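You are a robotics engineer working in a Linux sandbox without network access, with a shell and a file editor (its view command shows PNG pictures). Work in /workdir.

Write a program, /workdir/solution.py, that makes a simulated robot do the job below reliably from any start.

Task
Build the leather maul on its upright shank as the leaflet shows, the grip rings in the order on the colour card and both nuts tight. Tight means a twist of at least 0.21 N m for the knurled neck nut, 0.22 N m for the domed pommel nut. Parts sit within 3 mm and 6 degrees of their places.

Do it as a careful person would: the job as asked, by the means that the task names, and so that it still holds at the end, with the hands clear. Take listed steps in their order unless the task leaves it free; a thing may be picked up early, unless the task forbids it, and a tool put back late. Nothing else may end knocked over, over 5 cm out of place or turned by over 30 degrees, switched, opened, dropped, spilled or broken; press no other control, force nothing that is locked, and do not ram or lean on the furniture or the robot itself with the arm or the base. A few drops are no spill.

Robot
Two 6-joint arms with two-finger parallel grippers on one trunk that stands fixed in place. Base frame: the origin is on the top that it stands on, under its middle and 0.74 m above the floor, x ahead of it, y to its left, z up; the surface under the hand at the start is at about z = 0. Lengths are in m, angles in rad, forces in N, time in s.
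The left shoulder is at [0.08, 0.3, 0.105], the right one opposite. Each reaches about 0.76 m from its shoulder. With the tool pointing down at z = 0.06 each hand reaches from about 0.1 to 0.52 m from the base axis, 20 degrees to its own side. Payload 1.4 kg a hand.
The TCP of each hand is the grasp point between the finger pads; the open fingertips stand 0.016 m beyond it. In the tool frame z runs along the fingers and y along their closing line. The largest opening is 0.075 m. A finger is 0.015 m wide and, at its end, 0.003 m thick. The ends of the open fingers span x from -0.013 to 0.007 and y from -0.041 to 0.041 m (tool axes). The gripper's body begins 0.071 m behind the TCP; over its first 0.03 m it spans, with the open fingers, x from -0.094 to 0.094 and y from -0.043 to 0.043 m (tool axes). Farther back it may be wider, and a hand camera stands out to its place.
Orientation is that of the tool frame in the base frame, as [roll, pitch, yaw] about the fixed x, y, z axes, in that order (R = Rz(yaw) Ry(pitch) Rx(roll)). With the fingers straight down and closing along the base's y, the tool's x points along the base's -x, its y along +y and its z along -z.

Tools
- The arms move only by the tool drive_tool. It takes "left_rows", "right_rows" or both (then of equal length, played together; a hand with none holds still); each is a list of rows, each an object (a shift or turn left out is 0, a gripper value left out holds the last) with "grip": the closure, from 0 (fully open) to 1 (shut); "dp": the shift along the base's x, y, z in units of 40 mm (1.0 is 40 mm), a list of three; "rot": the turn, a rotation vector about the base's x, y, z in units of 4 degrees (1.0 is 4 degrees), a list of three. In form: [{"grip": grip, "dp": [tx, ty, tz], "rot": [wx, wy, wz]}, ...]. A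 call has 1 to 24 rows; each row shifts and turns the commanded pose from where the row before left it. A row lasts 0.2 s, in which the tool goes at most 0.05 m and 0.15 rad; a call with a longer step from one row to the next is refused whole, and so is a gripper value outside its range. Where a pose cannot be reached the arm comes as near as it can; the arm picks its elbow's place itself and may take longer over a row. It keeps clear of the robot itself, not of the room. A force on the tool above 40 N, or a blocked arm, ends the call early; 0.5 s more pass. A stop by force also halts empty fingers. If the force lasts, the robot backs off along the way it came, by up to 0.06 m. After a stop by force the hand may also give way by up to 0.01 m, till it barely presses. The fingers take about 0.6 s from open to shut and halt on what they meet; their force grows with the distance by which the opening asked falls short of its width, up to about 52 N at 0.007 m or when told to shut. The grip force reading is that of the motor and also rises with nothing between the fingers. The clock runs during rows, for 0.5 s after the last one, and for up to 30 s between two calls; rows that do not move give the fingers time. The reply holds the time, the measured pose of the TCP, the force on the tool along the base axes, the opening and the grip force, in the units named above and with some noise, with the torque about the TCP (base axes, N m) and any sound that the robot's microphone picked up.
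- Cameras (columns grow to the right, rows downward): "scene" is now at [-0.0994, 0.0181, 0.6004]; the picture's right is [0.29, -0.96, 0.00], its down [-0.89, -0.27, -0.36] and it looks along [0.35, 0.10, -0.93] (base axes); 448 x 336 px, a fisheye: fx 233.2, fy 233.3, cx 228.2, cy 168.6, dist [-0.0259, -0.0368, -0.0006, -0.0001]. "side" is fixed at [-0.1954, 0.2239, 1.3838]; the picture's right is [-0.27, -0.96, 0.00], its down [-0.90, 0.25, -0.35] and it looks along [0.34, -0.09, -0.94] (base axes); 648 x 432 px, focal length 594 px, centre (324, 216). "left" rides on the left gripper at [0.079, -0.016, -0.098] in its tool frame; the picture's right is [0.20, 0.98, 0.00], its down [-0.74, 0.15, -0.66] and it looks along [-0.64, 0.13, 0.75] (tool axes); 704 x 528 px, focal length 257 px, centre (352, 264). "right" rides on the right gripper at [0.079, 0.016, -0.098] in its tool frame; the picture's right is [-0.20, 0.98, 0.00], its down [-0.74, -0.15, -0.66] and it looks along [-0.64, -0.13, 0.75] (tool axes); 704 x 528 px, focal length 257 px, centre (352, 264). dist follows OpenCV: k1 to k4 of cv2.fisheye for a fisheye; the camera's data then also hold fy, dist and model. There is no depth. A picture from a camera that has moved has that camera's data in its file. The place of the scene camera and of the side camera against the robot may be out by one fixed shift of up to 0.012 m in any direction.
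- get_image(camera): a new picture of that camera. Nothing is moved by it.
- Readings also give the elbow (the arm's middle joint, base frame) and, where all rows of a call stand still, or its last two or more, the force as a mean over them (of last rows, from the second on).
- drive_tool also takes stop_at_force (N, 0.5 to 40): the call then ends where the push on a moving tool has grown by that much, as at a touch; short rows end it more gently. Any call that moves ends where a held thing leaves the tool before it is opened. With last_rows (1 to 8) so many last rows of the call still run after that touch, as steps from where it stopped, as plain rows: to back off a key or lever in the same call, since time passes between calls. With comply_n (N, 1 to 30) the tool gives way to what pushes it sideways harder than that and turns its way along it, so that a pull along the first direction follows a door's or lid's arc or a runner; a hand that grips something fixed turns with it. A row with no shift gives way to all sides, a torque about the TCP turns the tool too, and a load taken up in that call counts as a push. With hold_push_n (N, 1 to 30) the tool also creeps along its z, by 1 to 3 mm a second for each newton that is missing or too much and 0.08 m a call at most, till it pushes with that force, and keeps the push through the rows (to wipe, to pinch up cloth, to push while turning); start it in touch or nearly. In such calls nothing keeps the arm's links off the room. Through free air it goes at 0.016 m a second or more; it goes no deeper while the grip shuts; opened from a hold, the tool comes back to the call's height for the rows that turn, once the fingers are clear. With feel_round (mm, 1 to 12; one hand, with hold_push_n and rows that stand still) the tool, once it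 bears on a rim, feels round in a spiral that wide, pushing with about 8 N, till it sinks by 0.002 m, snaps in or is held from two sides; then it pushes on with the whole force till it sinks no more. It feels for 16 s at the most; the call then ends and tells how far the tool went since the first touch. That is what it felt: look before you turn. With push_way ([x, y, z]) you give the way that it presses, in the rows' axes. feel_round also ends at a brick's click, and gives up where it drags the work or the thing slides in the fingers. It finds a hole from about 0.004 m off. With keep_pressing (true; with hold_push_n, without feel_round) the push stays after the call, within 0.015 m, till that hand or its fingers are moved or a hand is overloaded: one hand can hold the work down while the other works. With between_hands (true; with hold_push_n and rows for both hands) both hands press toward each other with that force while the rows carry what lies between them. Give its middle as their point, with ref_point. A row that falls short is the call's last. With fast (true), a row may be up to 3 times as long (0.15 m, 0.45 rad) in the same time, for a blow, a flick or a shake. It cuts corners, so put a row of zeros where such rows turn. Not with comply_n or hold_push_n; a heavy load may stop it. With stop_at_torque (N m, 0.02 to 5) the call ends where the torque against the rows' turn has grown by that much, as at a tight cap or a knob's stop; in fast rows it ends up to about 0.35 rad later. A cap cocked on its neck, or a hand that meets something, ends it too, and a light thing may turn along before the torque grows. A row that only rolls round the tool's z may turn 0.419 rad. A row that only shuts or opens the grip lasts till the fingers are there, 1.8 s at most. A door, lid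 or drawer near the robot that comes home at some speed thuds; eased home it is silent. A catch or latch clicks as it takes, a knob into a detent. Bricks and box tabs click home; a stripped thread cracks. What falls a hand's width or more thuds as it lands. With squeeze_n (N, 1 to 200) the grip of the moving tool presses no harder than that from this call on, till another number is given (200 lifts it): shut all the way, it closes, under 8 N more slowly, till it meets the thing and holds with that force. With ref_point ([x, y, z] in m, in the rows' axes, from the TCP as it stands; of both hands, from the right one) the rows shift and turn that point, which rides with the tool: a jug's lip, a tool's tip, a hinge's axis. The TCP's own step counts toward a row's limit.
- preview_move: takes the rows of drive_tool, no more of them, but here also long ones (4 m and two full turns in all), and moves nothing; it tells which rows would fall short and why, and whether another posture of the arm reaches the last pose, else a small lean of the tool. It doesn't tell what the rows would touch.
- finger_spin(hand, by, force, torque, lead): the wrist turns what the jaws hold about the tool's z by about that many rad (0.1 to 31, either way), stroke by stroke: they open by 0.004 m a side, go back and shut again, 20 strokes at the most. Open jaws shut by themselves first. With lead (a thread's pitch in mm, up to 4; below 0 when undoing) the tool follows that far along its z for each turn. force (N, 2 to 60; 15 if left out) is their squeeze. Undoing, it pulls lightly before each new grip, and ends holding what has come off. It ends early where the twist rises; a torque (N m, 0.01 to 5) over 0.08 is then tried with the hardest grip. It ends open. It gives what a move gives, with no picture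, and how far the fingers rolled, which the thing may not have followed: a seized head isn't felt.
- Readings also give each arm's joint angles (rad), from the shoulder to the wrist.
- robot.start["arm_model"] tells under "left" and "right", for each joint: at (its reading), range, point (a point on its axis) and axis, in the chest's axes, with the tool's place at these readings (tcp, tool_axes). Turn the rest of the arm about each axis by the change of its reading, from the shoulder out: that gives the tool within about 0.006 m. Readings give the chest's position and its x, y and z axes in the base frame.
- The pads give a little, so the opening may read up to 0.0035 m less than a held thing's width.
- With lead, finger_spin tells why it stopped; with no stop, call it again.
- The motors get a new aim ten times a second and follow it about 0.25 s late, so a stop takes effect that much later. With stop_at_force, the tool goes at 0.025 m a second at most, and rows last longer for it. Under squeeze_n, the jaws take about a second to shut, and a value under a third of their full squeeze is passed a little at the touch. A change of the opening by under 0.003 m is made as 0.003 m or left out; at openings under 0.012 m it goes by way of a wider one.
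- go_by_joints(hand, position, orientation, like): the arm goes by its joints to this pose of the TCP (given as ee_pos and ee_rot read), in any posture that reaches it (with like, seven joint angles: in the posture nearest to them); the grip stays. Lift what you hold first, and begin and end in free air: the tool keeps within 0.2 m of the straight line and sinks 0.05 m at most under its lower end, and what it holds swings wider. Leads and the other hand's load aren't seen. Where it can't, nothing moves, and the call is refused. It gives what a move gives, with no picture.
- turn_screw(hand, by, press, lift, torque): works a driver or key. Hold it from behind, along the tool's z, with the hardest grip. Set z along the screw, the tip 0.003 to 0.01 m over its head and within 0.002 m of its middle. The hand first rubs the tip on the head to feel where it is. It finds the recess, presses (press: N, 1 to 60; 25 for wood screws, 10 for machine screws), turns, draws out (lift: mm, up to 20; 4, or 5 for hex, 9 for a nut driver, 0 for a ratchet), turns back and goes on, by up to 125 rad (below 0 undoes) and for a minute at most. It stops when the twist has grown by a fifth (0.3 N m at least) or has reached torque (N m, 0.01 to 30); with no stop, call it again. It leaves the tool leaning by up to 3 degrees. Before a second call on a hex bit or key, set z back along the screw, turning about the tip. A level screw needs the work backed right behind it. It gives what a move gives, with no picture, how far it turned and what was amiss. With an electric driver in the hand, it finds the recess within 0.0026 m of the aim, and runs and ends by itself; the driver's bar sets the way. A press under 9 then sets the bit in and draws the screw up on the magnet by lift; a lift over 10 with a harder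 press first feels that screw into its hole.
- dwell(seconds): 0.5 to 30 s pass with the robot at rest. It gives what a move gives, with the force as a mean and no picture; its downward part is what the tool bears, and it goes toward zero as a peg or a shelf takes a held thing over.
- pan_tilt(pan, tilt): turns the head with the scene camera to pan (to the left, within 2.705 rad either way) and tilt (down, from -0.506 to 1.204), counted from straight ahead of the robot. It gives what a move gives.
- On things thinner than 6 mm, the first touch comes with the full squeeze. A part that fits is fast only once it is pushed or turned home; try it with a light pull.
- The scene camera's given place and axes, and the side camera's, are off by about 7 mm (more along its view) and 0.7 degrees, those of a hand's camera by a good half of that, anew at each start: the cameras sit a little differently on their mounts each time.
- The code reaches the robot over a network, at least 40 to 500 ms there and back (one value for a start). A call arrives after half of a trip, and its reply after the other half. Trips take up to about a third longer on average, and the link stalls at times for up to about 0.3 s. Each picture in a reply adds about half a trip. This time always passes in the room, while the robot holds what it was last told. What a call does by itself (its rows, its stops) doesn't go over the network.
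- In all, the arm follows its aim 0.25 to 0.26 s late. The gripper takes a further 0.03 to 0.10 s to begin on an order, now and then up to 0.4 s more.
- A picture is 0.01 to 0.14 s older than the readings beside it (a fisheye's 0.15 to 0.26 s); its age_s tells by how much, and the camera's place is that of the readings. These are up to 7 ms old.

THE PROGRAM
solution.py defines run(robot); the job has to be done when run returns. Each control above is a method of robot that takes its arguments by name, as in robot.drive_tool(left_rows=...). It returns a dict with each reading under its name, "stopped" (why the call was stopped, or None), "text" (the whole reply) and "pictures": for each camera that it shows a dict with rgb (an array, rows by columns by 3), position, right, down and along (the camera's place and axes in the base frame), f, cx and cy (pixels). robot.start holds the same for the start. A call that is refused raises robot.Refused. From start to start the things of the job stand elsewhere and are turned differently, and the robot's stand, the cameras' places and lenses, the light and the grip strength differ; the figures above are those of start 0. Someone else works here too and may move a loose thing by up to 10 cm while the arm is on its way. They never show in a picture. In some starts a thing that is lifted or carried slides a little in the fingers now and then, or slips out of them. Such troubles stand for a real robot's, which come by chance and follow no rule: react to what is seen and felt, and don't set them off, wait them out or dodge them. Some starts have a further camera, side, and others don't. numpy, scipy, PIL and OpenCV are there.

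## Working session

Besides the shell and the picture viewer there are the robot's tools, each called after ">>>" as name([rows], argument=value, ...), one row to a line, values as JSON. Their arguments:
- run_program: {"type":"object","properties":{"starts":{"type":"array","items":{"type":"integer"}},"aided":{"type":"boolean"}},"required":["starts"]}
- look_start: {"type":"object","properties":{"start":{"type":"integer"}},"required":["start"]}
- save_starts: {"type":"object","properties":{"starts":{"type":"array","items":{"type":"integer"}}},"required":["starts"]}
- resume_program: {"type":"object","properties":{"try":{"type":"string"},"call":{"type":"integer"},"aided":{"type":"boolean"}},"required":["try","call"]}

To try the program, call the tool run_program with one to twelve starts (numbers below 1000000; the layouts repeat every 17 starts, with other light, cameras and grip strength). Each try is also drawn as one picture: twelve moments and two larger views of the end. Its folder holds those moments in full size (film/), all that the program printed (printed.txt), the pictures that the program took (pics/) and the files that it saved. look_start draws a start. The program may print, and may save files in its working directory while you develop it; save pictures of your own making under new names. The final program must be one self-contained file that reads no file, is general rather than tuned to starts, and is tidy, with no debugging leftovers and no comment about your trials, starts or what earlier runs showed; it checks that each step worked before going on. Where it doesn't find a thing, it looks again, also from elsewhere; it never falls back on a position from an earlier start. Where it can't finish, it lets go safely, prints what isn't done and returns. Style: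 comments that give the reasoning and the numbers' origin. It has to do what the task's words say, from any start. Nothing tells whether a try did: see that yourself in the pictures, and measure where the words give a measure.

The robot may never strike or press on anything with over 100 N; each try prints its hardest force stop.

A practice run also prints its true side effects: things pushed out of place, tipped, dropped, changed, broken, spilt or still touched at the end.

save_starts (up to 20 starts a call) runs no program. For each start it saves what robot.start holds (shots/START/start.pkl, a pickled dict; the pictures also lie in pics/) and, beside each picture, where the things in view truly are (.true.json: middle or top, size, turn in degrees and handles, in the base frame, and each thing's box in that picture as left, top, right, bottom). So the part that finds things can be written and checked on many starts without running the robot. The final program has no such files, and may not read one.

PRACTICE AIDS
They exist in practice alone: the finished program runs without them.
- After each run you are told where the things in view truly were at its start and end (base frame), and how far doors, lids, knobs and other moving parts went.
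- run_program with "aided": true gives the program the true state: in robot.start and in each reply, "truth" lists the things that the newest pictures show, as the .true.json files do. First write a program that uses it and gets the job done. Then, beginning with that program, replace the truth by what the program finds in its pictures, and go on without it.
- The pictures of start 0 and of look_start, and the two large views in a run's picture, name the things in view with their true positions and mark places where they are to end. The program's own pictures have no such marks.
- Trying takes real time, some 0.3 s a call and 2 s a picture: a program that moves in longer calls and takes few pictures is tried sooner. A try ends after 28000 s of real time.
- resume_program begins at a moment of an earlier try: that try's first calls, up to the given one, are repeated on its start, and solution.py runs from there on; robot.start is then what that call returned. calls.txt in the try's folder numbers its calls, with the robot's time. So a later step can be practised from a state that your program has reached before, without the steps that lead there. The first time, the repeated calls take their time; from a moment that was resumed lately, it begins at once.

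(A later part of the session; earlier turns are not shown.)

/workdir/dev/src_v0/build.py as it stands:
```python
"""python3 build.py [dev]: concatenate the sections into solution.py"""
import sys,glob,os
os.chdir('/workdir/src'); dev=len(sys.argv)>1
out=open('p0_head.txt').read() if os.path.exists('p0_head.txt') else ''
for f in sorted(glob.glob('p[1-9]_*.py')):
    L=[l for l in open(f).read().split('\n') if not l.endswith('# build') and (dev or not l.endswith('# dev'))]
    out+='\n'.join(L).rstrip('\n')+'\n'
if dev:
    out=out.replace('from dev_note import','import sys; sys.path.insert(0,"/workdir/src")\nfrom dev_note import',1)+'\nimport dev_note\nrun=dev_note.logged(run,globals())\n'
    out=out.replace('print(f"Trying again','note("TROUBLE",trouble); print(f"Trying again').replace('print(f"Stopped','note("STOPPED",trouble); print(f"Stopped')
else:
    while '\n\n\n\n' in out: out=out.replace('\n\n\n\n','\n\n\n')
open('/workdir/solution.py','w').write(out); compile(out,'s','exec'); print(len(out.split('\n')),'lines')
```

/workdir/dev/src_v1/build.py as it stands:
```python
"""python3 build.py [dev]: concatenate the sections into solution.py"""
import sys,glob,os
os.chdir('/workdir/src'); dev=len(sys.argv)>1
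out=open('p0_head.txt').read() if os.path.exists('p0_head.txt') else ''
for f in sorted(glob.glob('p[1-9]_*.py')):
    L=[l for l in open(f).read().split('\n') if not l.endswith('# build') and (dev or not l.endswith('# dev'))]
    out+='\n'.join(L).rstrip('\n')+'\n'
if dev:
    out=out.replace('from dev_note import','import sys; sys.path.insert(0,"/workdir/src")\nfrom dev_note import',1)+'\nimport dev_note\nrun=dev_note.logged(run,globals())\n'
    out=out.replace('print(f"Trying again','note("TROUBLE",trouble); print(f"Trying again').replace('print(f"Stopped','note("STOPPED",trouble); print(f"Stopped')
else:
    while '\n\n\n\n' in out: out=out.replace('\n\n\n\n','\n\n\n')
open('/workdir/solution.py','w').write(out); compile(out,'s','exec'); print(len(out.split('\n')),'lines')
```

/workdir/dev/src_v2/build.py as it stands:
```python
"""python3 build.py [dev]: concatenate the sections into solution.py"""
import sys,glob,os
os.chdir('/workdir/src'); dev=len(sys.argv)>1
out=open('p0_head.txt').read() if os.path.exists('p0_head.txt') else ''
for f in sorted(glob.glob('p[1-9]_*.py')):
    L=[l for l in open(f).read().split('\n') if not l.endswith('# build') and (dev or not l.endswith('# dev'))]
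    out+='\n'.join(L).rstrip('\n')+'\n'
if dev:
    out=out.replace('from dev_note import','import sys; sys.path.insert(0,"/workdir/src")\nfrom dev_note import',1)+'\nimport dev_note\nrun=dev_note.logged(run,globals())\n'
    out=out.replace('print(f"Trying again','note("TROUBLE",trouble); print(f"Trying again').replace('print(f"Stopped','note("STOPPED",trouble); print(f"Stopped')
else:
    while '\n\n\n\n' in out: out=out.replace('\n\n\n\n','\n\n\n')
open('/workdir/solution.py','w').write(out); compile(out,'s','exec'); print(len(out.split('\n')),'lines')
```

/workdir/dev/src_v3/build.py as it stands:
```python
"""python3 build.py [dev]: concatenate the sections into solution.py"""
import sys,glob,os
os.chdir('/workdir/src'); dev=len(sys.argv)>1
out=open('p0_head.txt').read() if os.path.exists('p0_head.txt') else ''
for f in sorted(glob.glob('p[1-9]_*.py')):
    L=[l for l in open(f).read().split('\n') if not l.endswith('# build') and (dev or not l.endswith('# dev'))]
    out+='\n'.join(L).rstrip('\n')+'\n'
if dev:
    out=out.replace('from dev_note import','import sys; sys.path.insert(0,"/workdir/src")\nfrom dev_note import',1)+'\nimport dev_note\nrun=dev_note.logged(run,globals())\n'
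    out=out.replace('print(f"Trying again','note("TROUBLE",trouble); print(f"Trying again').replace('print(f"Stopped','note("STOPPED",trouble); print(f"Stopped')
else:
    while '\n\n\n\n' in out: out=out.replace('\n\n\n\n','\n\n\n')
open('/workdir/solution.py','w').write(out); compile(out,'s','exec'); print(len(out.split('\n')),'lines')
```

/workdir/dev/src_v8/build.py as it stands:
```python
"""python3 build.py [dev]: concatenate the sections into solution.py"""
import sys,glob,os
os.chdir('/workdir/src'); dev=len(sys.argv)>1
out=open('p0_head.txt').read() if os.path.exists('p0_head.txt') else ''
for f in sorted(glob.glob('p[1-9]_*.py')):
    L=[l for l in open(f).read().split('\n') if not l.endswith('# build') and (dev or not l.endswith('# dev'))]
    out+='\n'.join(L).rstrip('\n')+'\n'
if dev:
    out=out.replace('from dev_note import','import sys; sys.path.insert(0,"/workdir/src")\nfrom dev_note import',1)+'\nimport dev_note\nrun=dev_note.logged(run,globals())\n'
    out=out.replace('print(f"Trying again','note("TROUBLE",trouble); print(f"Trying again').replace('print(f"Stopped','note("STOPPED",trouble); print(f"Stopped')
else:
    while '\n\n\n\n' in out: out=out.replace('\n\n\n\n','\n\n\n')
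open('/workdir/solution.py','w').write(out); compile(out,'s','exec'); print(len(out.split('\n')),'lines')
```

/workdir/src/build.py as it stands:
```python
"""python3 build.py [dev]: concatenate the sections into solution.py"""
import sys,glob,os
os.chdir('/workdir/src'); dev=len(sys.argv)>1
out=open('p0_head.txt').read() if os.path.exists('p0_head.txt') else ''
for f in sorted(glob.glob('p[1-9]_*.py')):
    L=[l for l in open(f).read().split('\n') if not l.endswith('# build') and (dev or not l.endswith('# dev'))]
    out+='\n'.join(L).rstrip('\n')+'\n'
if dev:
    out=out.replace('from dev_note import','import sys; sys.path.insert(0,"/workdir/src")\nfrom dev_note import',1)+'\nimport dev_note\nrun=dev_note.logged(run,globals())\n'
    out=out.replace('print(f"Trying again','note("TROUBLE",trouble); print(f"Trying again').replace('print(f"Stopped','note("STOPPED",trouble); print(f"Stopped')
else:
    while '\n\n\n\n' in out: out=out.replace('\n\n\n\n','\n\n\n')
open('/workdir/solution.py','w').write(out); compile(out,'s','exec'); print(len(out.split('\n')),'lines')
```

```bash
cd /workdir/src; cat p7_job.py
```

```text
from p6_look import *  # build


# ---------------------------------------------------------------------------- the job

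FINGERTIPS = np.array([0, 0, 0.015])      # the point between the fingertips, in tool axes
PADS = np.array([0, 0, 0.007])            # the point that takes a nut on the shank
HOVER = 0.010                             # a part is lined up this far over the shank's tip
# The tool cannot stand upright as high as the tip, and from 35 degrees on its camera comes too
# near the table at a flat part. So parts are taken at a slant, and threaded at the same one.
SLANTS = np.array([30, 35, 25, 40]) * DEG
HEAD_SLANTS = np.array([55, 50, 45, 40, 35, 30]) * DEG
ANY_SLANTS = np.array([30, 20, 10, 0, -10, -20, -28, -35]) * DEG
TIPPING_SLANTS = np.array([-35, -25, -15, 30, 40, 50]) * DEG
LIFT = 0.035                              # takes a part or a finger over the tallest flat part
FIRST_TURN = 60 * DEG                     # lets the pommel's thread catch
# For each nut: the twist asked for (N m), its thread's lead, and how far over its final middle
# it is gripped at first and at last. The neck nut is gripped high, as the fingers have to stay
# over the wide washer; the pommel is gripped low, as they would slip off its dome.
NUTS = {NECK_NUT: (0.21, 0.00175, 0.009, 0.0045), POMMEL: (0.22, 0.00125, 0.005, -0.001)}
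RISEN = 0.17                              # a twist (N m) above what the joints' friction gives


class Load:
    """A part in a hand. `centre` and `axes` are its pose in tool axes, `home` the thing that it
    was on the table, and the yaw and pitch at which it was taken."""

    def __init__(self, shape, centre, axes, home):
        self.shape, self.centre, self.axes, self.home = shape, centre, axes, home
        self.tries = 0                    # at putting it back


def heading(R):
    """The level direction in which a tool with a level closing line leans."""
    return np.cross(R[..., 1], UP)


def yaw_from(R, yaw):
    """The angle from the compass direction `yaw` to the tool's heading."""
    x, y, _ = heading(R) @ turn(2, yaw)
    return np.arctan2(y, x)


def opening(shape):
    return min(2 * shape.radius + 0.016, FULL_GAP)


class Builder(Finder):
    """Takes the parts, threads them on the shank and tightens the nuts."""

    def __init__(self, robot):
        super().__init__(robot, Map(robot.start))
        self.done = 0                     # parts that are on the shank, nuts only once tight
        self.begin_part()

    def begin_part(self):
        self.faults = 0                   # since it was last seen to how the present part lies
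        self.lost_at = None               # where the present part was last known to be
        self.maybe_on = False             # whether it was let go or lost over the shank
        self.caution = 0.001              # space to be kept beside the balls that cover the hand
        self.tried = []                   # arm, place and tool axes of each attempt at the present part
        self.swung = []                   # arm and pitch of each attempt to work it on the shank

    # ---- planning

    def rate(self, arm, xy, path, yaw, pitch, gap, touching):
        """Merit, for each yaw and pitch, of taking the fingertips through `path`, which lists
        distance back from xy, height and added yaw. It is above 0 if the joints have room and
        nothing is touched."""
        R = np.array([aim(yaw + turned, pitch) for _, _, turned in path])
        points = np.array([at_height(xy, z) - back * heading(axes) for (back, z, _), axes in zip(path, R)])
        q, room = arm.solve(points - R @ FINGERTIPS, R)
        free = self.room.clearance(arm, q, gap, touching, alone=True)
        return np.minimum((room - 0.05) / 0.25, (free - self.caution) / 0.015).min(0).clip(None, 1)

    def dare(self):
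        """The balls stand out beyond the hand by some millimetres, which are used if nothing else will do."""
        self.caution = max(self.caution - 0.002, -0.005)

    def novelty(self, arm, xy, yaw, pitch):
        """An attempt that failed counts against those like it, so that the next one differs."""
        R, factor = aim(yaw, pitch), np.ones(np.shape(yaw))
        for other, place, before in self.tried:
            if other is arm and norm(place - xy) < 0.02:
                factor = factor * np.where(norm(rotvec(R @ before.T)) < 0.3, 0.4, 1)
        return factor

    def best_yaws(self, arm, xy, path, pitches, gap, touching, axis=None):
        """For each pitch the best yaw and its merit: as square to the arm as may be, and within
        12 degrees of a level `axis`."""
        aside = np.arange(-84, 85, 7) * DEG
        yaws = np.arctan2(*(xy - arm.foot[:2])[::-1]) + aside
        ways = grid(yaws, pitches).T
        merit = self.rate(arm, xy, path, *ways, gap, touching) * self.novelty(arm, xy, *ways)
        if axis is not None:
            merit *= abs(turn(2, ways[0])[..., 1] @ axis) < np.sin(12 * DEG)
        merit = merit.reshape(len(yaws), -1) * (1 - 0.15 * abs(aside[:, None]))
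        return yaws[merit.argmax(0)], merit.max(0)

    def at_table(self, arm, xy, thing, pitches, axis=None):
        floor = self.room.floor(xy, thing.shape)
        path = [(0, floor + thing.shape.hold + rise, 0) for rise in (0, LIFT / 2, LIFT)]
        return self.best_yaws(arm, xy, path, pitches, opening(thing.shape), thing, axis)

    def at_shank(self, arm, shape, pitches):
        on = TIP + shape.hold
        first = FIRST_TURN / 2 * (shape is POMMEL)
        path = [(0.07, on + HOVER + 0.01, first), (0, on + HOVER + 0.005, first)]
        if shape is POMMEL:
            path += [(0, on + HOVER, -first), (0.05, on, -first)]
        else:
            # Whether the fingers clear the rod is seen to when the part is let down.
            path += [(0.05, max(TIP - 0.09, self.room.built) + shape.hold, 0)]
        return self.best_yaws(arm, self.room.plate.xy, path, pitches, opening(shape), self.room.plate)

    def direct_plan(self, thing, xy):
        """Merit, arm, pitch and the yaws at table and shank for taking a part from xy straight to its place."""
        pitches, plans = HEAD_SLANTS if thing.shape is HEAD else SLANTS, []
        for arm in self.room.arms:
            there, take = self.at_table(arm, xy, thing, pitches)
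            here, thread = self.at_shank(arm, thing.shape, pitches)
            merit = np.minimum(take, thread) * (1 - 0.08 * np.arange(len(pitches)))
            k = merit.argmax()
            plans.append((merit[k], arm, pitches[k], there[k], here[k]))
        return max(plans, key=lambda plan: plan[0])

    def free_spot(self, arm, thing, pitch, better_than):
        """Where this arm can set the part down so that it can then be taken to the shank, and the yaw."""
        # Between the arms' feet and the shank there is sure to be table.
        spots = grid(np.arange(0.14, 0.43, 0.02), np.arange(-0.34, 0.35, 0.02))
        # The hand is 0.11 long from its middle to its camera, and should be free to turn.
        spots = spots[norm(spots - self.room.plate.xy) > 0.125]
        space = self.room.distance(at_height(spots, 0), thing) - thing.shape.radius
        order = np.argsort(norm(spots - thing.xy) - 2 * space.clip(0, 0.05))
        best = better_than, None
        for xy in spots[order][space[order] > 0.025][:150:2]:
            yaw, merit = self.at_table(arm, xy, thing, [pitch])
            if merit[0] > 0.2:
                best = max(best, (self.direct_plan(thing, xy)[0], (xy, yaw[0])), key=lambda item: item[0])
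            if best[0] > 0.5:
                break
        return best[1]

    def relay_plan(self, thing, better_than, axis=None):
        """Arm, yaw and pitch for taking a part that cannot go straight to the shank, and the place,
        yaw and pitch for setting it down where it can; or None. If the head lies along a level
        `axis`, the hand tips it by 65 degrees or more: leaning by under 40, it falls on its base."""
        pitches, plans = ANY_SLANTS if axis is None else TIPPING_SLANTS, []
        for arm in self.room.arms:
            yaws, merits = self.at_table(arm, thing.xy, thing, pitches, axis)
            merits *= 1 if axis is None else abs(pitches - pitches.mean())
            plans += [(merit, arm, yaw, pitch) for merit, yaw, pitch in zip(merits, yaws, pitches) if merit > 0]
        for _, arm, yaw, pitch in sorted(plans, key=lambda plan: -plan[0])[:6]:
            later = pitch if axis is None else pitches[-1 if pitch < 0 else 0]
            spot = self.free_spot(arm, thing, later, better_than)
            if spot:
                return arm, (yaw, pitch), (*spot, later)
        return None

    def swing_plan(self, shape, height):
        """Arm, pitch and the first and last yaw of the longest free clockwise swing round the
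        shank, 110 degrees at most. The flatter the hand, the better its wrist lies for the twist."""
        xy, plans = self.room.plate.xy, []
        path = [(0, height - 0.005, 0), (0, height + 0.005, 0), (0.02, height - 0.005, 0)]
        for pitch in np.array([55, 50, 45, 40]) * DEG:
            for arm in self.room.arms:
                yaws = np.arctan2(*(xy - arm.foot[:2])[::-1]) + np.arange(90, -91, -5) * DEG
                merit = self.rate(arm, xy, path, yaws, np.full(len(yaws), pitch), opening(shape), self.room.plate)
                spans = [(k, k + steps) for steps in range(6, 23) for k in range(len(yaws) - steps)]
                spans = [(a, b) for a, b in spans if merit[a:b + 1].min() > 0.3]
                if spans:
                    a, b = max(spans, key=lambda span: span[1] - span[0] - 0.01 * abs(sum(span) + 1 - len(yaws)))
                    # Stretched far out, an arm strays from its path and drags the shank along.
                    worth = (b - a) * 0.6 ** self.swung.count((arm, pitch)) - 40 * norm(xy - arm.foot[:2])
                    plans.append((worth, arm, pitch, yaws[[a, b]]))
        if not plans:
            raise Trouble(f"no hand can swing round the {shape.name}")
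        return max(plans, key=lambda plan: plan[0])[1:]

    # ---- taking and setting down

    def holds(self, arm):
        """The pads give up to 3.5 mm; a part taken off its middle leaves a narrower gap."""
        return bool(arm.load) and -0.004 < arm.gap - 2 * arm.load.shape.radius < 0.002

    def forget(self, thing):
        self.room.things, self.lost_at = [t for t in self.room.things if t is not thing], thing.xy

    def reach_over(self, arm, thing, xy, R):
        """Bring the open hand 0.06 over the part, or in a tight spot just over it."""
        heights = self.room.floor(xy, thing.shape) + thing.shape.hold + np.array([0.06, LIFT, 0])
        q, room = arm.solve(at_height([xy] * 3, heights) - R @ FINGERTIPS, np.array([R] * 3))
        self.make_way(self.room.other(arm), q)
        tight = room[0] < 0.05 or self.room.clearance(arm, q[0]) < 0.004
        self.go(arm, q[int(tight)], within=0.1)

    def look_again(self, arm, index, thing, yaw, pitch):
        """Where a last look from above shows the part. That sighting shares most of its errors
        with the posture in which the part is then taken."""
        room, shape = self.room, thing.shape
        # The tall head fits into the picture only from farther off.
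        if shape is not HEAD:
            self.reach_over(arm, thing, thing.xy, aim(yaw, pitch))
        if not (shape is not HEAD and thing in room.add_look(self.view(arm)) or self.inspect(arm, thing)):
            self.forget(thing)
            raise Trouble(f"the {shape.name} is no longer where it was")
        if thing not in room.choices(index):
            raise Trouble(f"from close by that is not the {shape.name} wanted")
        if self.rate(arm, thing.xy, [(0, shape.hold, 0)], yaw, pitch, opening(shape), thing) < -0.2:
            raise Trouble(f"something has come in the way beside the {shape.name}")
        return thing.sightings[-1].xy

    def take(self, arm, thing, yaw, pitch, index=None):
        """Grip the part and lift it a little; with its `index`, after making sure of it."""
        shape, R = thing.shape, aim(yaw, pitch)
        self.tried.append((arm, thing.xy, R))
        self.make_way(self.room.other(arm), arm.solve(at_height(thing.xy, shape.hold + LIFT), R)[0][None])
        self.grip(arm, opening(shape))
        xy = thing.xy if index is None else self.look_again(arm, index, thing, yaw, pitch)
        floor = self.room.floor(xy, shape)
        centre, down = at_height(xy, floor + shape.middle), at_height(xy, floor + shape.hold) - R @ FINGERTIPS
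        self.reach_over(arm, thing, xy, R)
        self.slide(arm, down + 0.025 * UP, R)
        self.settle(arm, down + 0.025 * UP, R, 0.002, 2)
        self.slide(arm, down, R, step=0.006)
        # The fingertips are to touch the table; pressed on harder, they would jam as they shut.
        for _ in range(3):
            if arm.force[2] < 4:
                self.settle(arm, down, R, 0.001, 1)
        note('take', shape.name, arm.hand, round(yaw / DEG), round(pitch / DEG), 'off', (arm.tool()[0] - down) * 1e3, 'map', (thing.xy - centre[:2]) * 1e3)  # dev
        # On the table they can read 5 mm high; on top of a part they stay 8 mm higher or more.
        if arm.tool()[0][2] > down[2] + 0.0065:
            raise Trouble(f"the fingers do not get down beside the {shape.name}")
        self.forget(thing)
        self.grip(arm, 0, squeeze=45 if shape in (HEAD, LYING_HEAD) else 30)
        p, R = arm.tool()
        arm.load = Load(shape, (centre - p) @ R * [1, 0, 1], R.T, (thing, yaw, pitch))
        if not self.holds(arm):
            arm.load = None
            raise Trouble(f"the fingers did not close on the {shape.name}")
        self.slide(arm, p + (LIFT + 0.005) * UP, R)
        note('gap', arm.gap * 1e3)  # dev
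        if not self.holds(arm):
            raise Trouble(f"the {shape.name} did not stay in the fingers")

    def set_down(self, arm, xy, yaw, pitch):
        """Stand the part on the table; at another pitch than it was taken with, on its edge."""
        shape, R = arm.load.shape, aim(yaw, pitch)
        down = at_height(xy, -(shape.points @ (R @ arm.load.axes)[2]).min()) - R @ arm.load.centre
        self.tried.append((arm, xy, R))
        self.make_way(self.room.other(arm), arm.solve(down, R)[0][None])
        self.carry(arm, down + LIFT * UP, yaw, pitch)
        self.slide(arm, down + 0.012 * UP, R)
        self.settle(arm, down + 0.012 * UP, R, 0.002, 2)
        self.slide(arm, down - 0.002 * UP, R, step=0.004)
        self.grip(arm, opening(shape))
        arm.load, self.lost_at = None, xy
        self.room.add(Thing(xy, shape, 0.04))
        self.slide(arm, down + LIFT * UP, R)

    def relay(self, thing, better_than, index=None, axis=None):
        """Move a part to where it can be taken to the shank from; False if there is no way."""
        plan = self.relay_plan(thing, better_than, axis)
        if plan:
            arm, here, there = plan
            note('relay', thing.xy, there[0], np.array([*here, *there[1:]]) / DEG)  # dev
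< truncated lines 267-522 >
            self.room.jostled = True
            self.slide(arm, p + (short + 0.002) * UP, axes)
            if z == goal[2]:
                return

    def orbit(self, arm, centre, point, yaws, pitch):
        """Swing the hand round the upright through `centre`, where it keeps its own `point`.
        Returns why it was cut short, or None."""
        yaws = np.linspace(*yaws, int(abs(yaws[1] - yaws[0]) / 0.13) + 2)[1:]
        R = aim(yaws, np.full(len(yaws), pitch))
        return self.follow(arm, arm.solve(centre - R @ point, R)[0])

    def let_go(self, arm):
        """Open and draw back off the rod, as far, level and straight as the arm has room for."""
        self.grip(arm, FULL_GAP)
        arm.load = None
        p, R = arm.tool()
        back, up, turned = grid([0.07, 0.05], [0.005, 0.03, -0.02, 0.06], [0, 0.4, -0.4]).T
        ends, axes = p - back[:, None] * heading(R) + up[:, None] * UP, turn(2, turned) @ R
        q, room = arm.solve(ends, axes)
        k = np.minimum(room / 10, self.room.clearance(arm, q)).clip(None, 0.005).argmax()
        note('let go', k)  # dev
        self.slide(arm, ends[k], axes[k])

    def mount(self, index):
        """Get one part from the table onto the shank. Returns the arm that did it, or None if the
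        part has only been brought within reach."""
        shape = ORDER[index]
        stray = self.find(index, self.lost_at)
        # On edge a part can pass for a flat one from one side, and then fails from another.
        if self.faults > 1 or self.room.missing(index):
            self.faults = 0
            for near, reach in (stray, 0.04), (self.lost_at, 0.12), (self.room.plate.xy, 0.09):
                wanted = near is self.lost_at or self.room.missing(index)
                if wanted and near is not None and self.put_right(index, near, reach):
                    return None
        things = self.room.choices(index)
        if not things:
            # What shows but fits no pose may be this part under another. Or else it is on the shank already.
            if stray is not None:
                self.push(Thing(stray, shape, 0.04), at_height(stray, shape.middle))
            self.maybe_on = True
            raise Trouble(f"the {shape.name} is nowhere to be seen")
        thing = max(things, key=lambda thing: self.direct_plan(thing, thing.xy)[0])
        merit, arm, pitch, there, here = self.direct_plan(thing, thing.xy)
        note('plan', index, shape.name, thing.xy, merit, arm.hand)  # dev
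        if merit < 0.15 and self.relay(thing, max(2 * merit, 0.1), index):
            return None
        if merit <= 0:
            self.push(thing, at_height(thing.xy, shape.middle))
            self.dare()
            return None
        self.take(arm, thing, there, pitch, index)
        touch = self.thread(arm, here, pitch)
        self.maybe_on = True
        if shape is not POMMEL:
            self.let_down(arm, touch, here, pitch)
        self.let_go(arm)
        return arm

    # ---- at the shank

    def close_in(self, shape, centre):
        """Bring open fingers round a part on the shank. Returns arm, pitch and swing."""
        arm, pitch, yaws = self.swing_plan(shape, centre[2])
        note('close in', arm.hand, pitch / DEG, yaws / DEG)  # dev
        R = aim(np.linspace(*yaws, 7), np.full(7, pitch))
        self.swung.append((arm, pitch))
        self.make_way(self.room.other(arm), arm.solve(centre - R @ PADS, R)[0])
        entries, room = arm.solve(centre - R @ PADS - 0.06 * heading(R) + 0.01 * UP, R)
        k = np.minimum(room / 10, self.room.clearance(arm, entries, opening(shape))).argmax()
        self.grip(arm, opening(shape))
        self.go(arm, entries[k])
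        self.slide(arm, centre - R[k] @ PADS, R[k])
        return arm, pitch, yaws

    def swing_to(self, arm, centre, point, yaw, pitch):
        """Swing the open hand round the shank to this yaw."""
        R = aim(yaw, pitch)
        stopped = self.orbit(arm, centre, point, (yaw + yaw_from(arm.tool()[1], yaw), yaw), pitch)
        if stopped:
            raise Trouble(f"the {arm.hand} hand cannot swing round the shank ({stopped})")
        self.settle(arm, centre - R @ point, R, 0.0015, 3)

    def straighten(self):
        """The shank stands loosely in its socket, and a side push of a few newtons can leave it
        leaning by 6 degrees. Fingers that shut round its proper place, from two sides, stand it up."""
        self.room.jostled = False
        centre = at_height(self.room.plate.xy, TIP - 0.03)
        arm, pitch, swing = self.close_in(HEAD, centre)
        for yaw in swing[[0, 1, 0]]:
            self.swing_to(arm, centre, np.zeros(3), yaw, pitch)
            self.grip(arm, 0, squeeze=20)
            note('straighten', arm.gap * 1e3)  # dev
            self.grip(arm, opening(HEAD))
        self.let_go(arm)

    def press_home(self, index, rise):
        """Carry a part that sticks on the rod down to its seat; False if the fingers find only the rod."""
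        shape = ORDER[index]
        arm = self.close_in(shape, at_height(self.room.plate.xy, SEATS[index] + min(shape.height, HEAD.hold) + rise))[0]
        self.grip(arm, 0, squeeze=20)
        p, R = arm.tool()
        found = arm.gap > shape.radius
        note('press home', rise * 1e3, arm.gap * 1e3)  # dev
        if found:
            self.lower(arm, p - (rise + 0.003) * UP, R)
        self.let_go(arm)
        return found

    def stroke(self, arm, shape, centre, yaws, pitch):
        """Swing back with open fingers, shut them, and swing forward through the yaws until the
        twist rises. Returns how far it got and the twist there, or None and the way in which the
        next grip should move: 1 is up, -1 down."""
        self.swing_to(arm, centre, PADS, yaws[0], pitch)
        self.grip(arm, 0, squeeze=200)
        # Too wide a gap is that of the washer under the nut, too narrow a one that of its upper rim or the rod.
        excess = arm.gap - 2 * shape.radius
        result = None, np.sign(excess)
        twists = []  # dev
        for piece in zip(yaws, yaws[1:]) if -0.0022 < excess < 0.006 else []:
            slipped = self.orbit(arm, centre, PADS, piece, pitch)
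            result = (None, -1) if slipped else (yaws[0] - piece[1], arm.torque[2])
            twists.append(round(float(arm.torque[2]), 2))  # dev
            if slipped or arm.torque[2] > RISEN:
                break
        note('stroke', len(yaws) - 1, excess * 1e3, arm.gap * 1e3, twists, arm.force, (arm.tool()[0] + arm.tool()[1] @ PADS - centre) * 1e3, self.robot.log[-1][2].get(arm.hand + '_gripper_force'))  # dev
        true_nut(self, arm, shape)  # dev
        self.grip(arm, opening(shape))
        return result

    def tighten(self, index):
        """Run a nut down in long strokes and tighten it in short ones, with the hardest grip.
        On a tight nut the fingers slip round at about 0.35 N m, which the thread bears; wound up
        much further they ride off it, so the twist is read every 37 degrees or less. No stroke is
        stopped by torque, since the wound-up arm would then spring back and loosen the nut.
        Returns the arm used, whether the nut is tight, and whether it turned without end."""
        shape = ORDER[index]
        wanted, lead, first, last = NUTS[shape]
        seat = at_height(self.room.plate.xy, SEATS[index] + shape.middle)
        arm, pitch, swing = self.close_in(shape, seat + first * UP)
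        long, short = np.linspace(*swing, 4), swing.mean() + np.array([13, -13]) * DEG
        # Strokes on the loose nut show the joints' friction, 0.06 N m or so, which is taken off.
        loose, tight, turns, lifts = [0.06], [], 0, []
        # Either nut is down after six turns.
        while turns < 9 and len(lifts) < 6 and len(tight) < 9 and sum(twist > wanted + 0.04 for twist in tight[1:]) < 2:
            height = max(first - lead * turns, last) + np.clip(sum(lifts), -0.005, 0.01)
            angle, found = self.stroke(arm, shape, seat + height * UP, short if tight else long, pitch)
            if angle is None:
                lifts.append(0.0025 * found)
            elif found < RISEN:
                loose, tight, turns = loose + [found], [], turns + angle / (2 * np.pi)
            else:
                tight.append(found - np.median(loose))
        self.let_go(arm)
        return arm, sum(twist > wanted for twist in tight[1:]) >= 2, turns >= 9

    def turn_over(self, index, rise):
        """The neck nut's faces look alike, but upside down, as a fall can leave it, it slides over its
        thread. So it is drawn off the rod, stood on edge and pushed over onto its other face."""
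        room, shape = self.room, ORDER[index]
        # It is gripped 4 mm over its middle, clear of the washer.
        low, high = at_height([room.plate.xy] * 2, np.array([SEATS[index] + rise, TIP + HOVER]) + shape.middle + 0.004)
        arm, pitch, swing = self.close_in(shape, low)
        yaws, path = np.linspace(*swing, 7), [(0, high[2], 0), (0.07, high[2], 0)]
        yaw = yaws[self.rate(arm, high, path, yaws, np.full(7, pitch), opening(shape), room.plate).argmax()]
        R, thing, tipped = aim(yaw, pitch), Thing(room.plate.xy, shape, 0.04), max(pitch - 90 * DEG, ANY_SLANTS.min())
        spot = self.free_spot(arm, thing, tipped, 0)
        if not spot:
            raise Trouble(f"there is no room to turn the {shape.name} over")
        self.swing_to(arm, low, PADS, yaw, pitch)
        self.grip(arm, 0, squeeze=30)
        arm.load = Load(shape, PADS - 0.004 * R[2], R.T, (thing, yaw, pitch))
        self.slide(arm, high - R @ PADS, R, step=0.006)
        self.settle(arm, high - R @ PADS, R, 0.003)
        room.built, room.jostled, self.maybe_on = SEATS[index], True, False
        self.slide(arm, high - R @ PADS - 0.07 * heading(R), R)
        self.set_down(arm, *spot, tipped)
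        self.push(room.things[-1], at_height(spot[0], shape.radius), [heading(aim(spot[1], tipped))])

    # ---- the whole

    def put_on(self, index):
        """One attempt at a place in the order; whether the part is then there for good."""
        room, shape = self.room, ORDER[index]
        if room.jostled:
            self.straighten()
        arm = None if self.maybe_on else self.mount(index)
        if not self.maybe_on:
            return False
        room.built = SEATS[index + 1]
        checkpoint(self, 'on')  # dev
        if shape is NECK_NUT and flip_test(): self.turn_over(index, 0.009); return False  # dev
        arm, tight, endless = self.tighten(index) if shape in NUTS else (arm, False, False)
        rise = self.rise(index, arm)
        # On a leaning shank a part may stick, and is looked for in the wrong place.
        if room.jostled or rise is None or rise > SEATED:
            self.straighten()
            rise = self.rise(index, None)
        if tight:
            # Gap and twist tell that a nut is on and tight; the picture adds whether it is down.
            if rise is not None and rise > SEATED:
                print(f"The {shape.name} is tight, but seems to stand {1000 * rise:.0f} mm over its seat.")
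            return True
        # A loose nut rests on the start of its thread, up to 0.01 over its seat.
        if rise is not None and rise > SEATED + 0.01 * (shape in NUTS) and self.press_home(index, rise):
            raise Trouble(f"the {shape.name} stuck {1000 * rise:.0f} mm over its seat")
        # The plain head is hard to see, but easy to feel.
        if shape is HEAD and (rise is None or rise > SEATED):
            rise = 0 if self.press_home(index, 0) else None
        if rise is None:
            room.built, self.maybe_on, self.lost_at = SEATS[index], False, room.plate.xy
            raise Trouble(f"the {shape.name} is not on the shank")
        if endless and shape is NECK_NUT:
            self.turn_over(index, max(rise, 0))
        if shape in NUTS:
            raise Trouble(f"the {shape.name} does not get tight")
        return True

    def recover(self):
        """After a fault: get the hands empty and out of the way, an empty one first. A part that
        is not yet on the rod goes back on the table; if that fails three times, it is let go."""
        for arm in sorted(self.room.arms, key=lambda arm: bool(arm.load)):
            p, R = arm.tool()
            at_shank = bool(self.room.plate) and norm(p[:2] - self.room.plate.xy) < 0.04
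            self.room.jostled |= bool(at_shank)
            held = arm.load and not self.maybe_on and (self.holds(arm) if at_shank else arm.gap > 0.005)
            if held and arm.load.tries < 3:
                arm.load.tries += 1
                if at_shank:
                    over = at_height(p, max(p[2], TIP + HOVER + arm.load.shape.middle - (R @ arm.load.centre)[2]))
                    self.settle(arm, over, R, 0.003)
                    self.slide(arm, over - 0.07 * heading(R), R)
                thing, yaw, pitch = arm.load.home
                self.set_down(arm, *self.free_spot(arm, thing, pitch, 0) or (thing.xy, yaw), pitch)
            else:
                if arm.load:
                    arm.load, self.lost_at, self.maybe_on = None, p[:2], at_shank
                if at_shank:
                    self.let_go(arm)
                # Opened no wider than on its way down, the hand has room to rise again.
                self.grip(arm, arm.opened)
                if p[2] < 0.09:
                    q, room = arm.solve(np.linspace(p, p + 0.06 * UP, 6), R)
                    self.follow(arm, q[:1 + np.cumprod(room[1:] > 0).sum()])
            if not self.park(arm) and self.sidestep(arm):
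                self.park(arm)

    def prepare(self):
        self.raise_hands()
        self.find_fixtures()
        self.survey()
        self.read_card()
        if not self.room.missing(0):
            self.room.things = [thing for thing in self.room.things if thing.sightings]
        self.room.adjust()

    def build(self):
        while self.done < len(ORDER):
            for attempt in range(18):
                checkpoint(self, self.done)  # dev
                try:
                    if attempt:
                        self.recover()
                    if self.put_on(self.done):
                        break
                except Trouble as trouble:
                    self.faults += 1
                    print(f"Trying again: {trouble}.")
            else:
                raise Trouble(f"the {ORDER[self.done].name} could not be put on")
            self.done += 1
            self.begin_part()


def run(robot):
    builder = Builder(robot)
    try:
        builder.prepare()
        builder.build()
    except Trouble as trouble:
        print(f"Stopped: {trouble}. Not done: {', '.join(shape.name for shape in ORDER[builder.done:])}.")
    for _ in range(5):
        try:
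            return builder.recover()
        except Trouble as trouble:
            print(f"While clearing the hands: {trouble}.")
```

```bash
cd /workdir/src; python3 build.py dev; ls inject flip stop_after force_resume 2>&1 | cut -c1-80; rm -rf ../runs/051_* ../runs/052_* ../runs/053_* ../runs/054_*
```

```text
2349 lines
ls: cannot access 'inject': No such file or directory
ls: cannot access 'flip': No such file or directory
ls: cannot access 'stop_after': No such file or directory
ls: cannot access 'force_resume': No such file or directory
```

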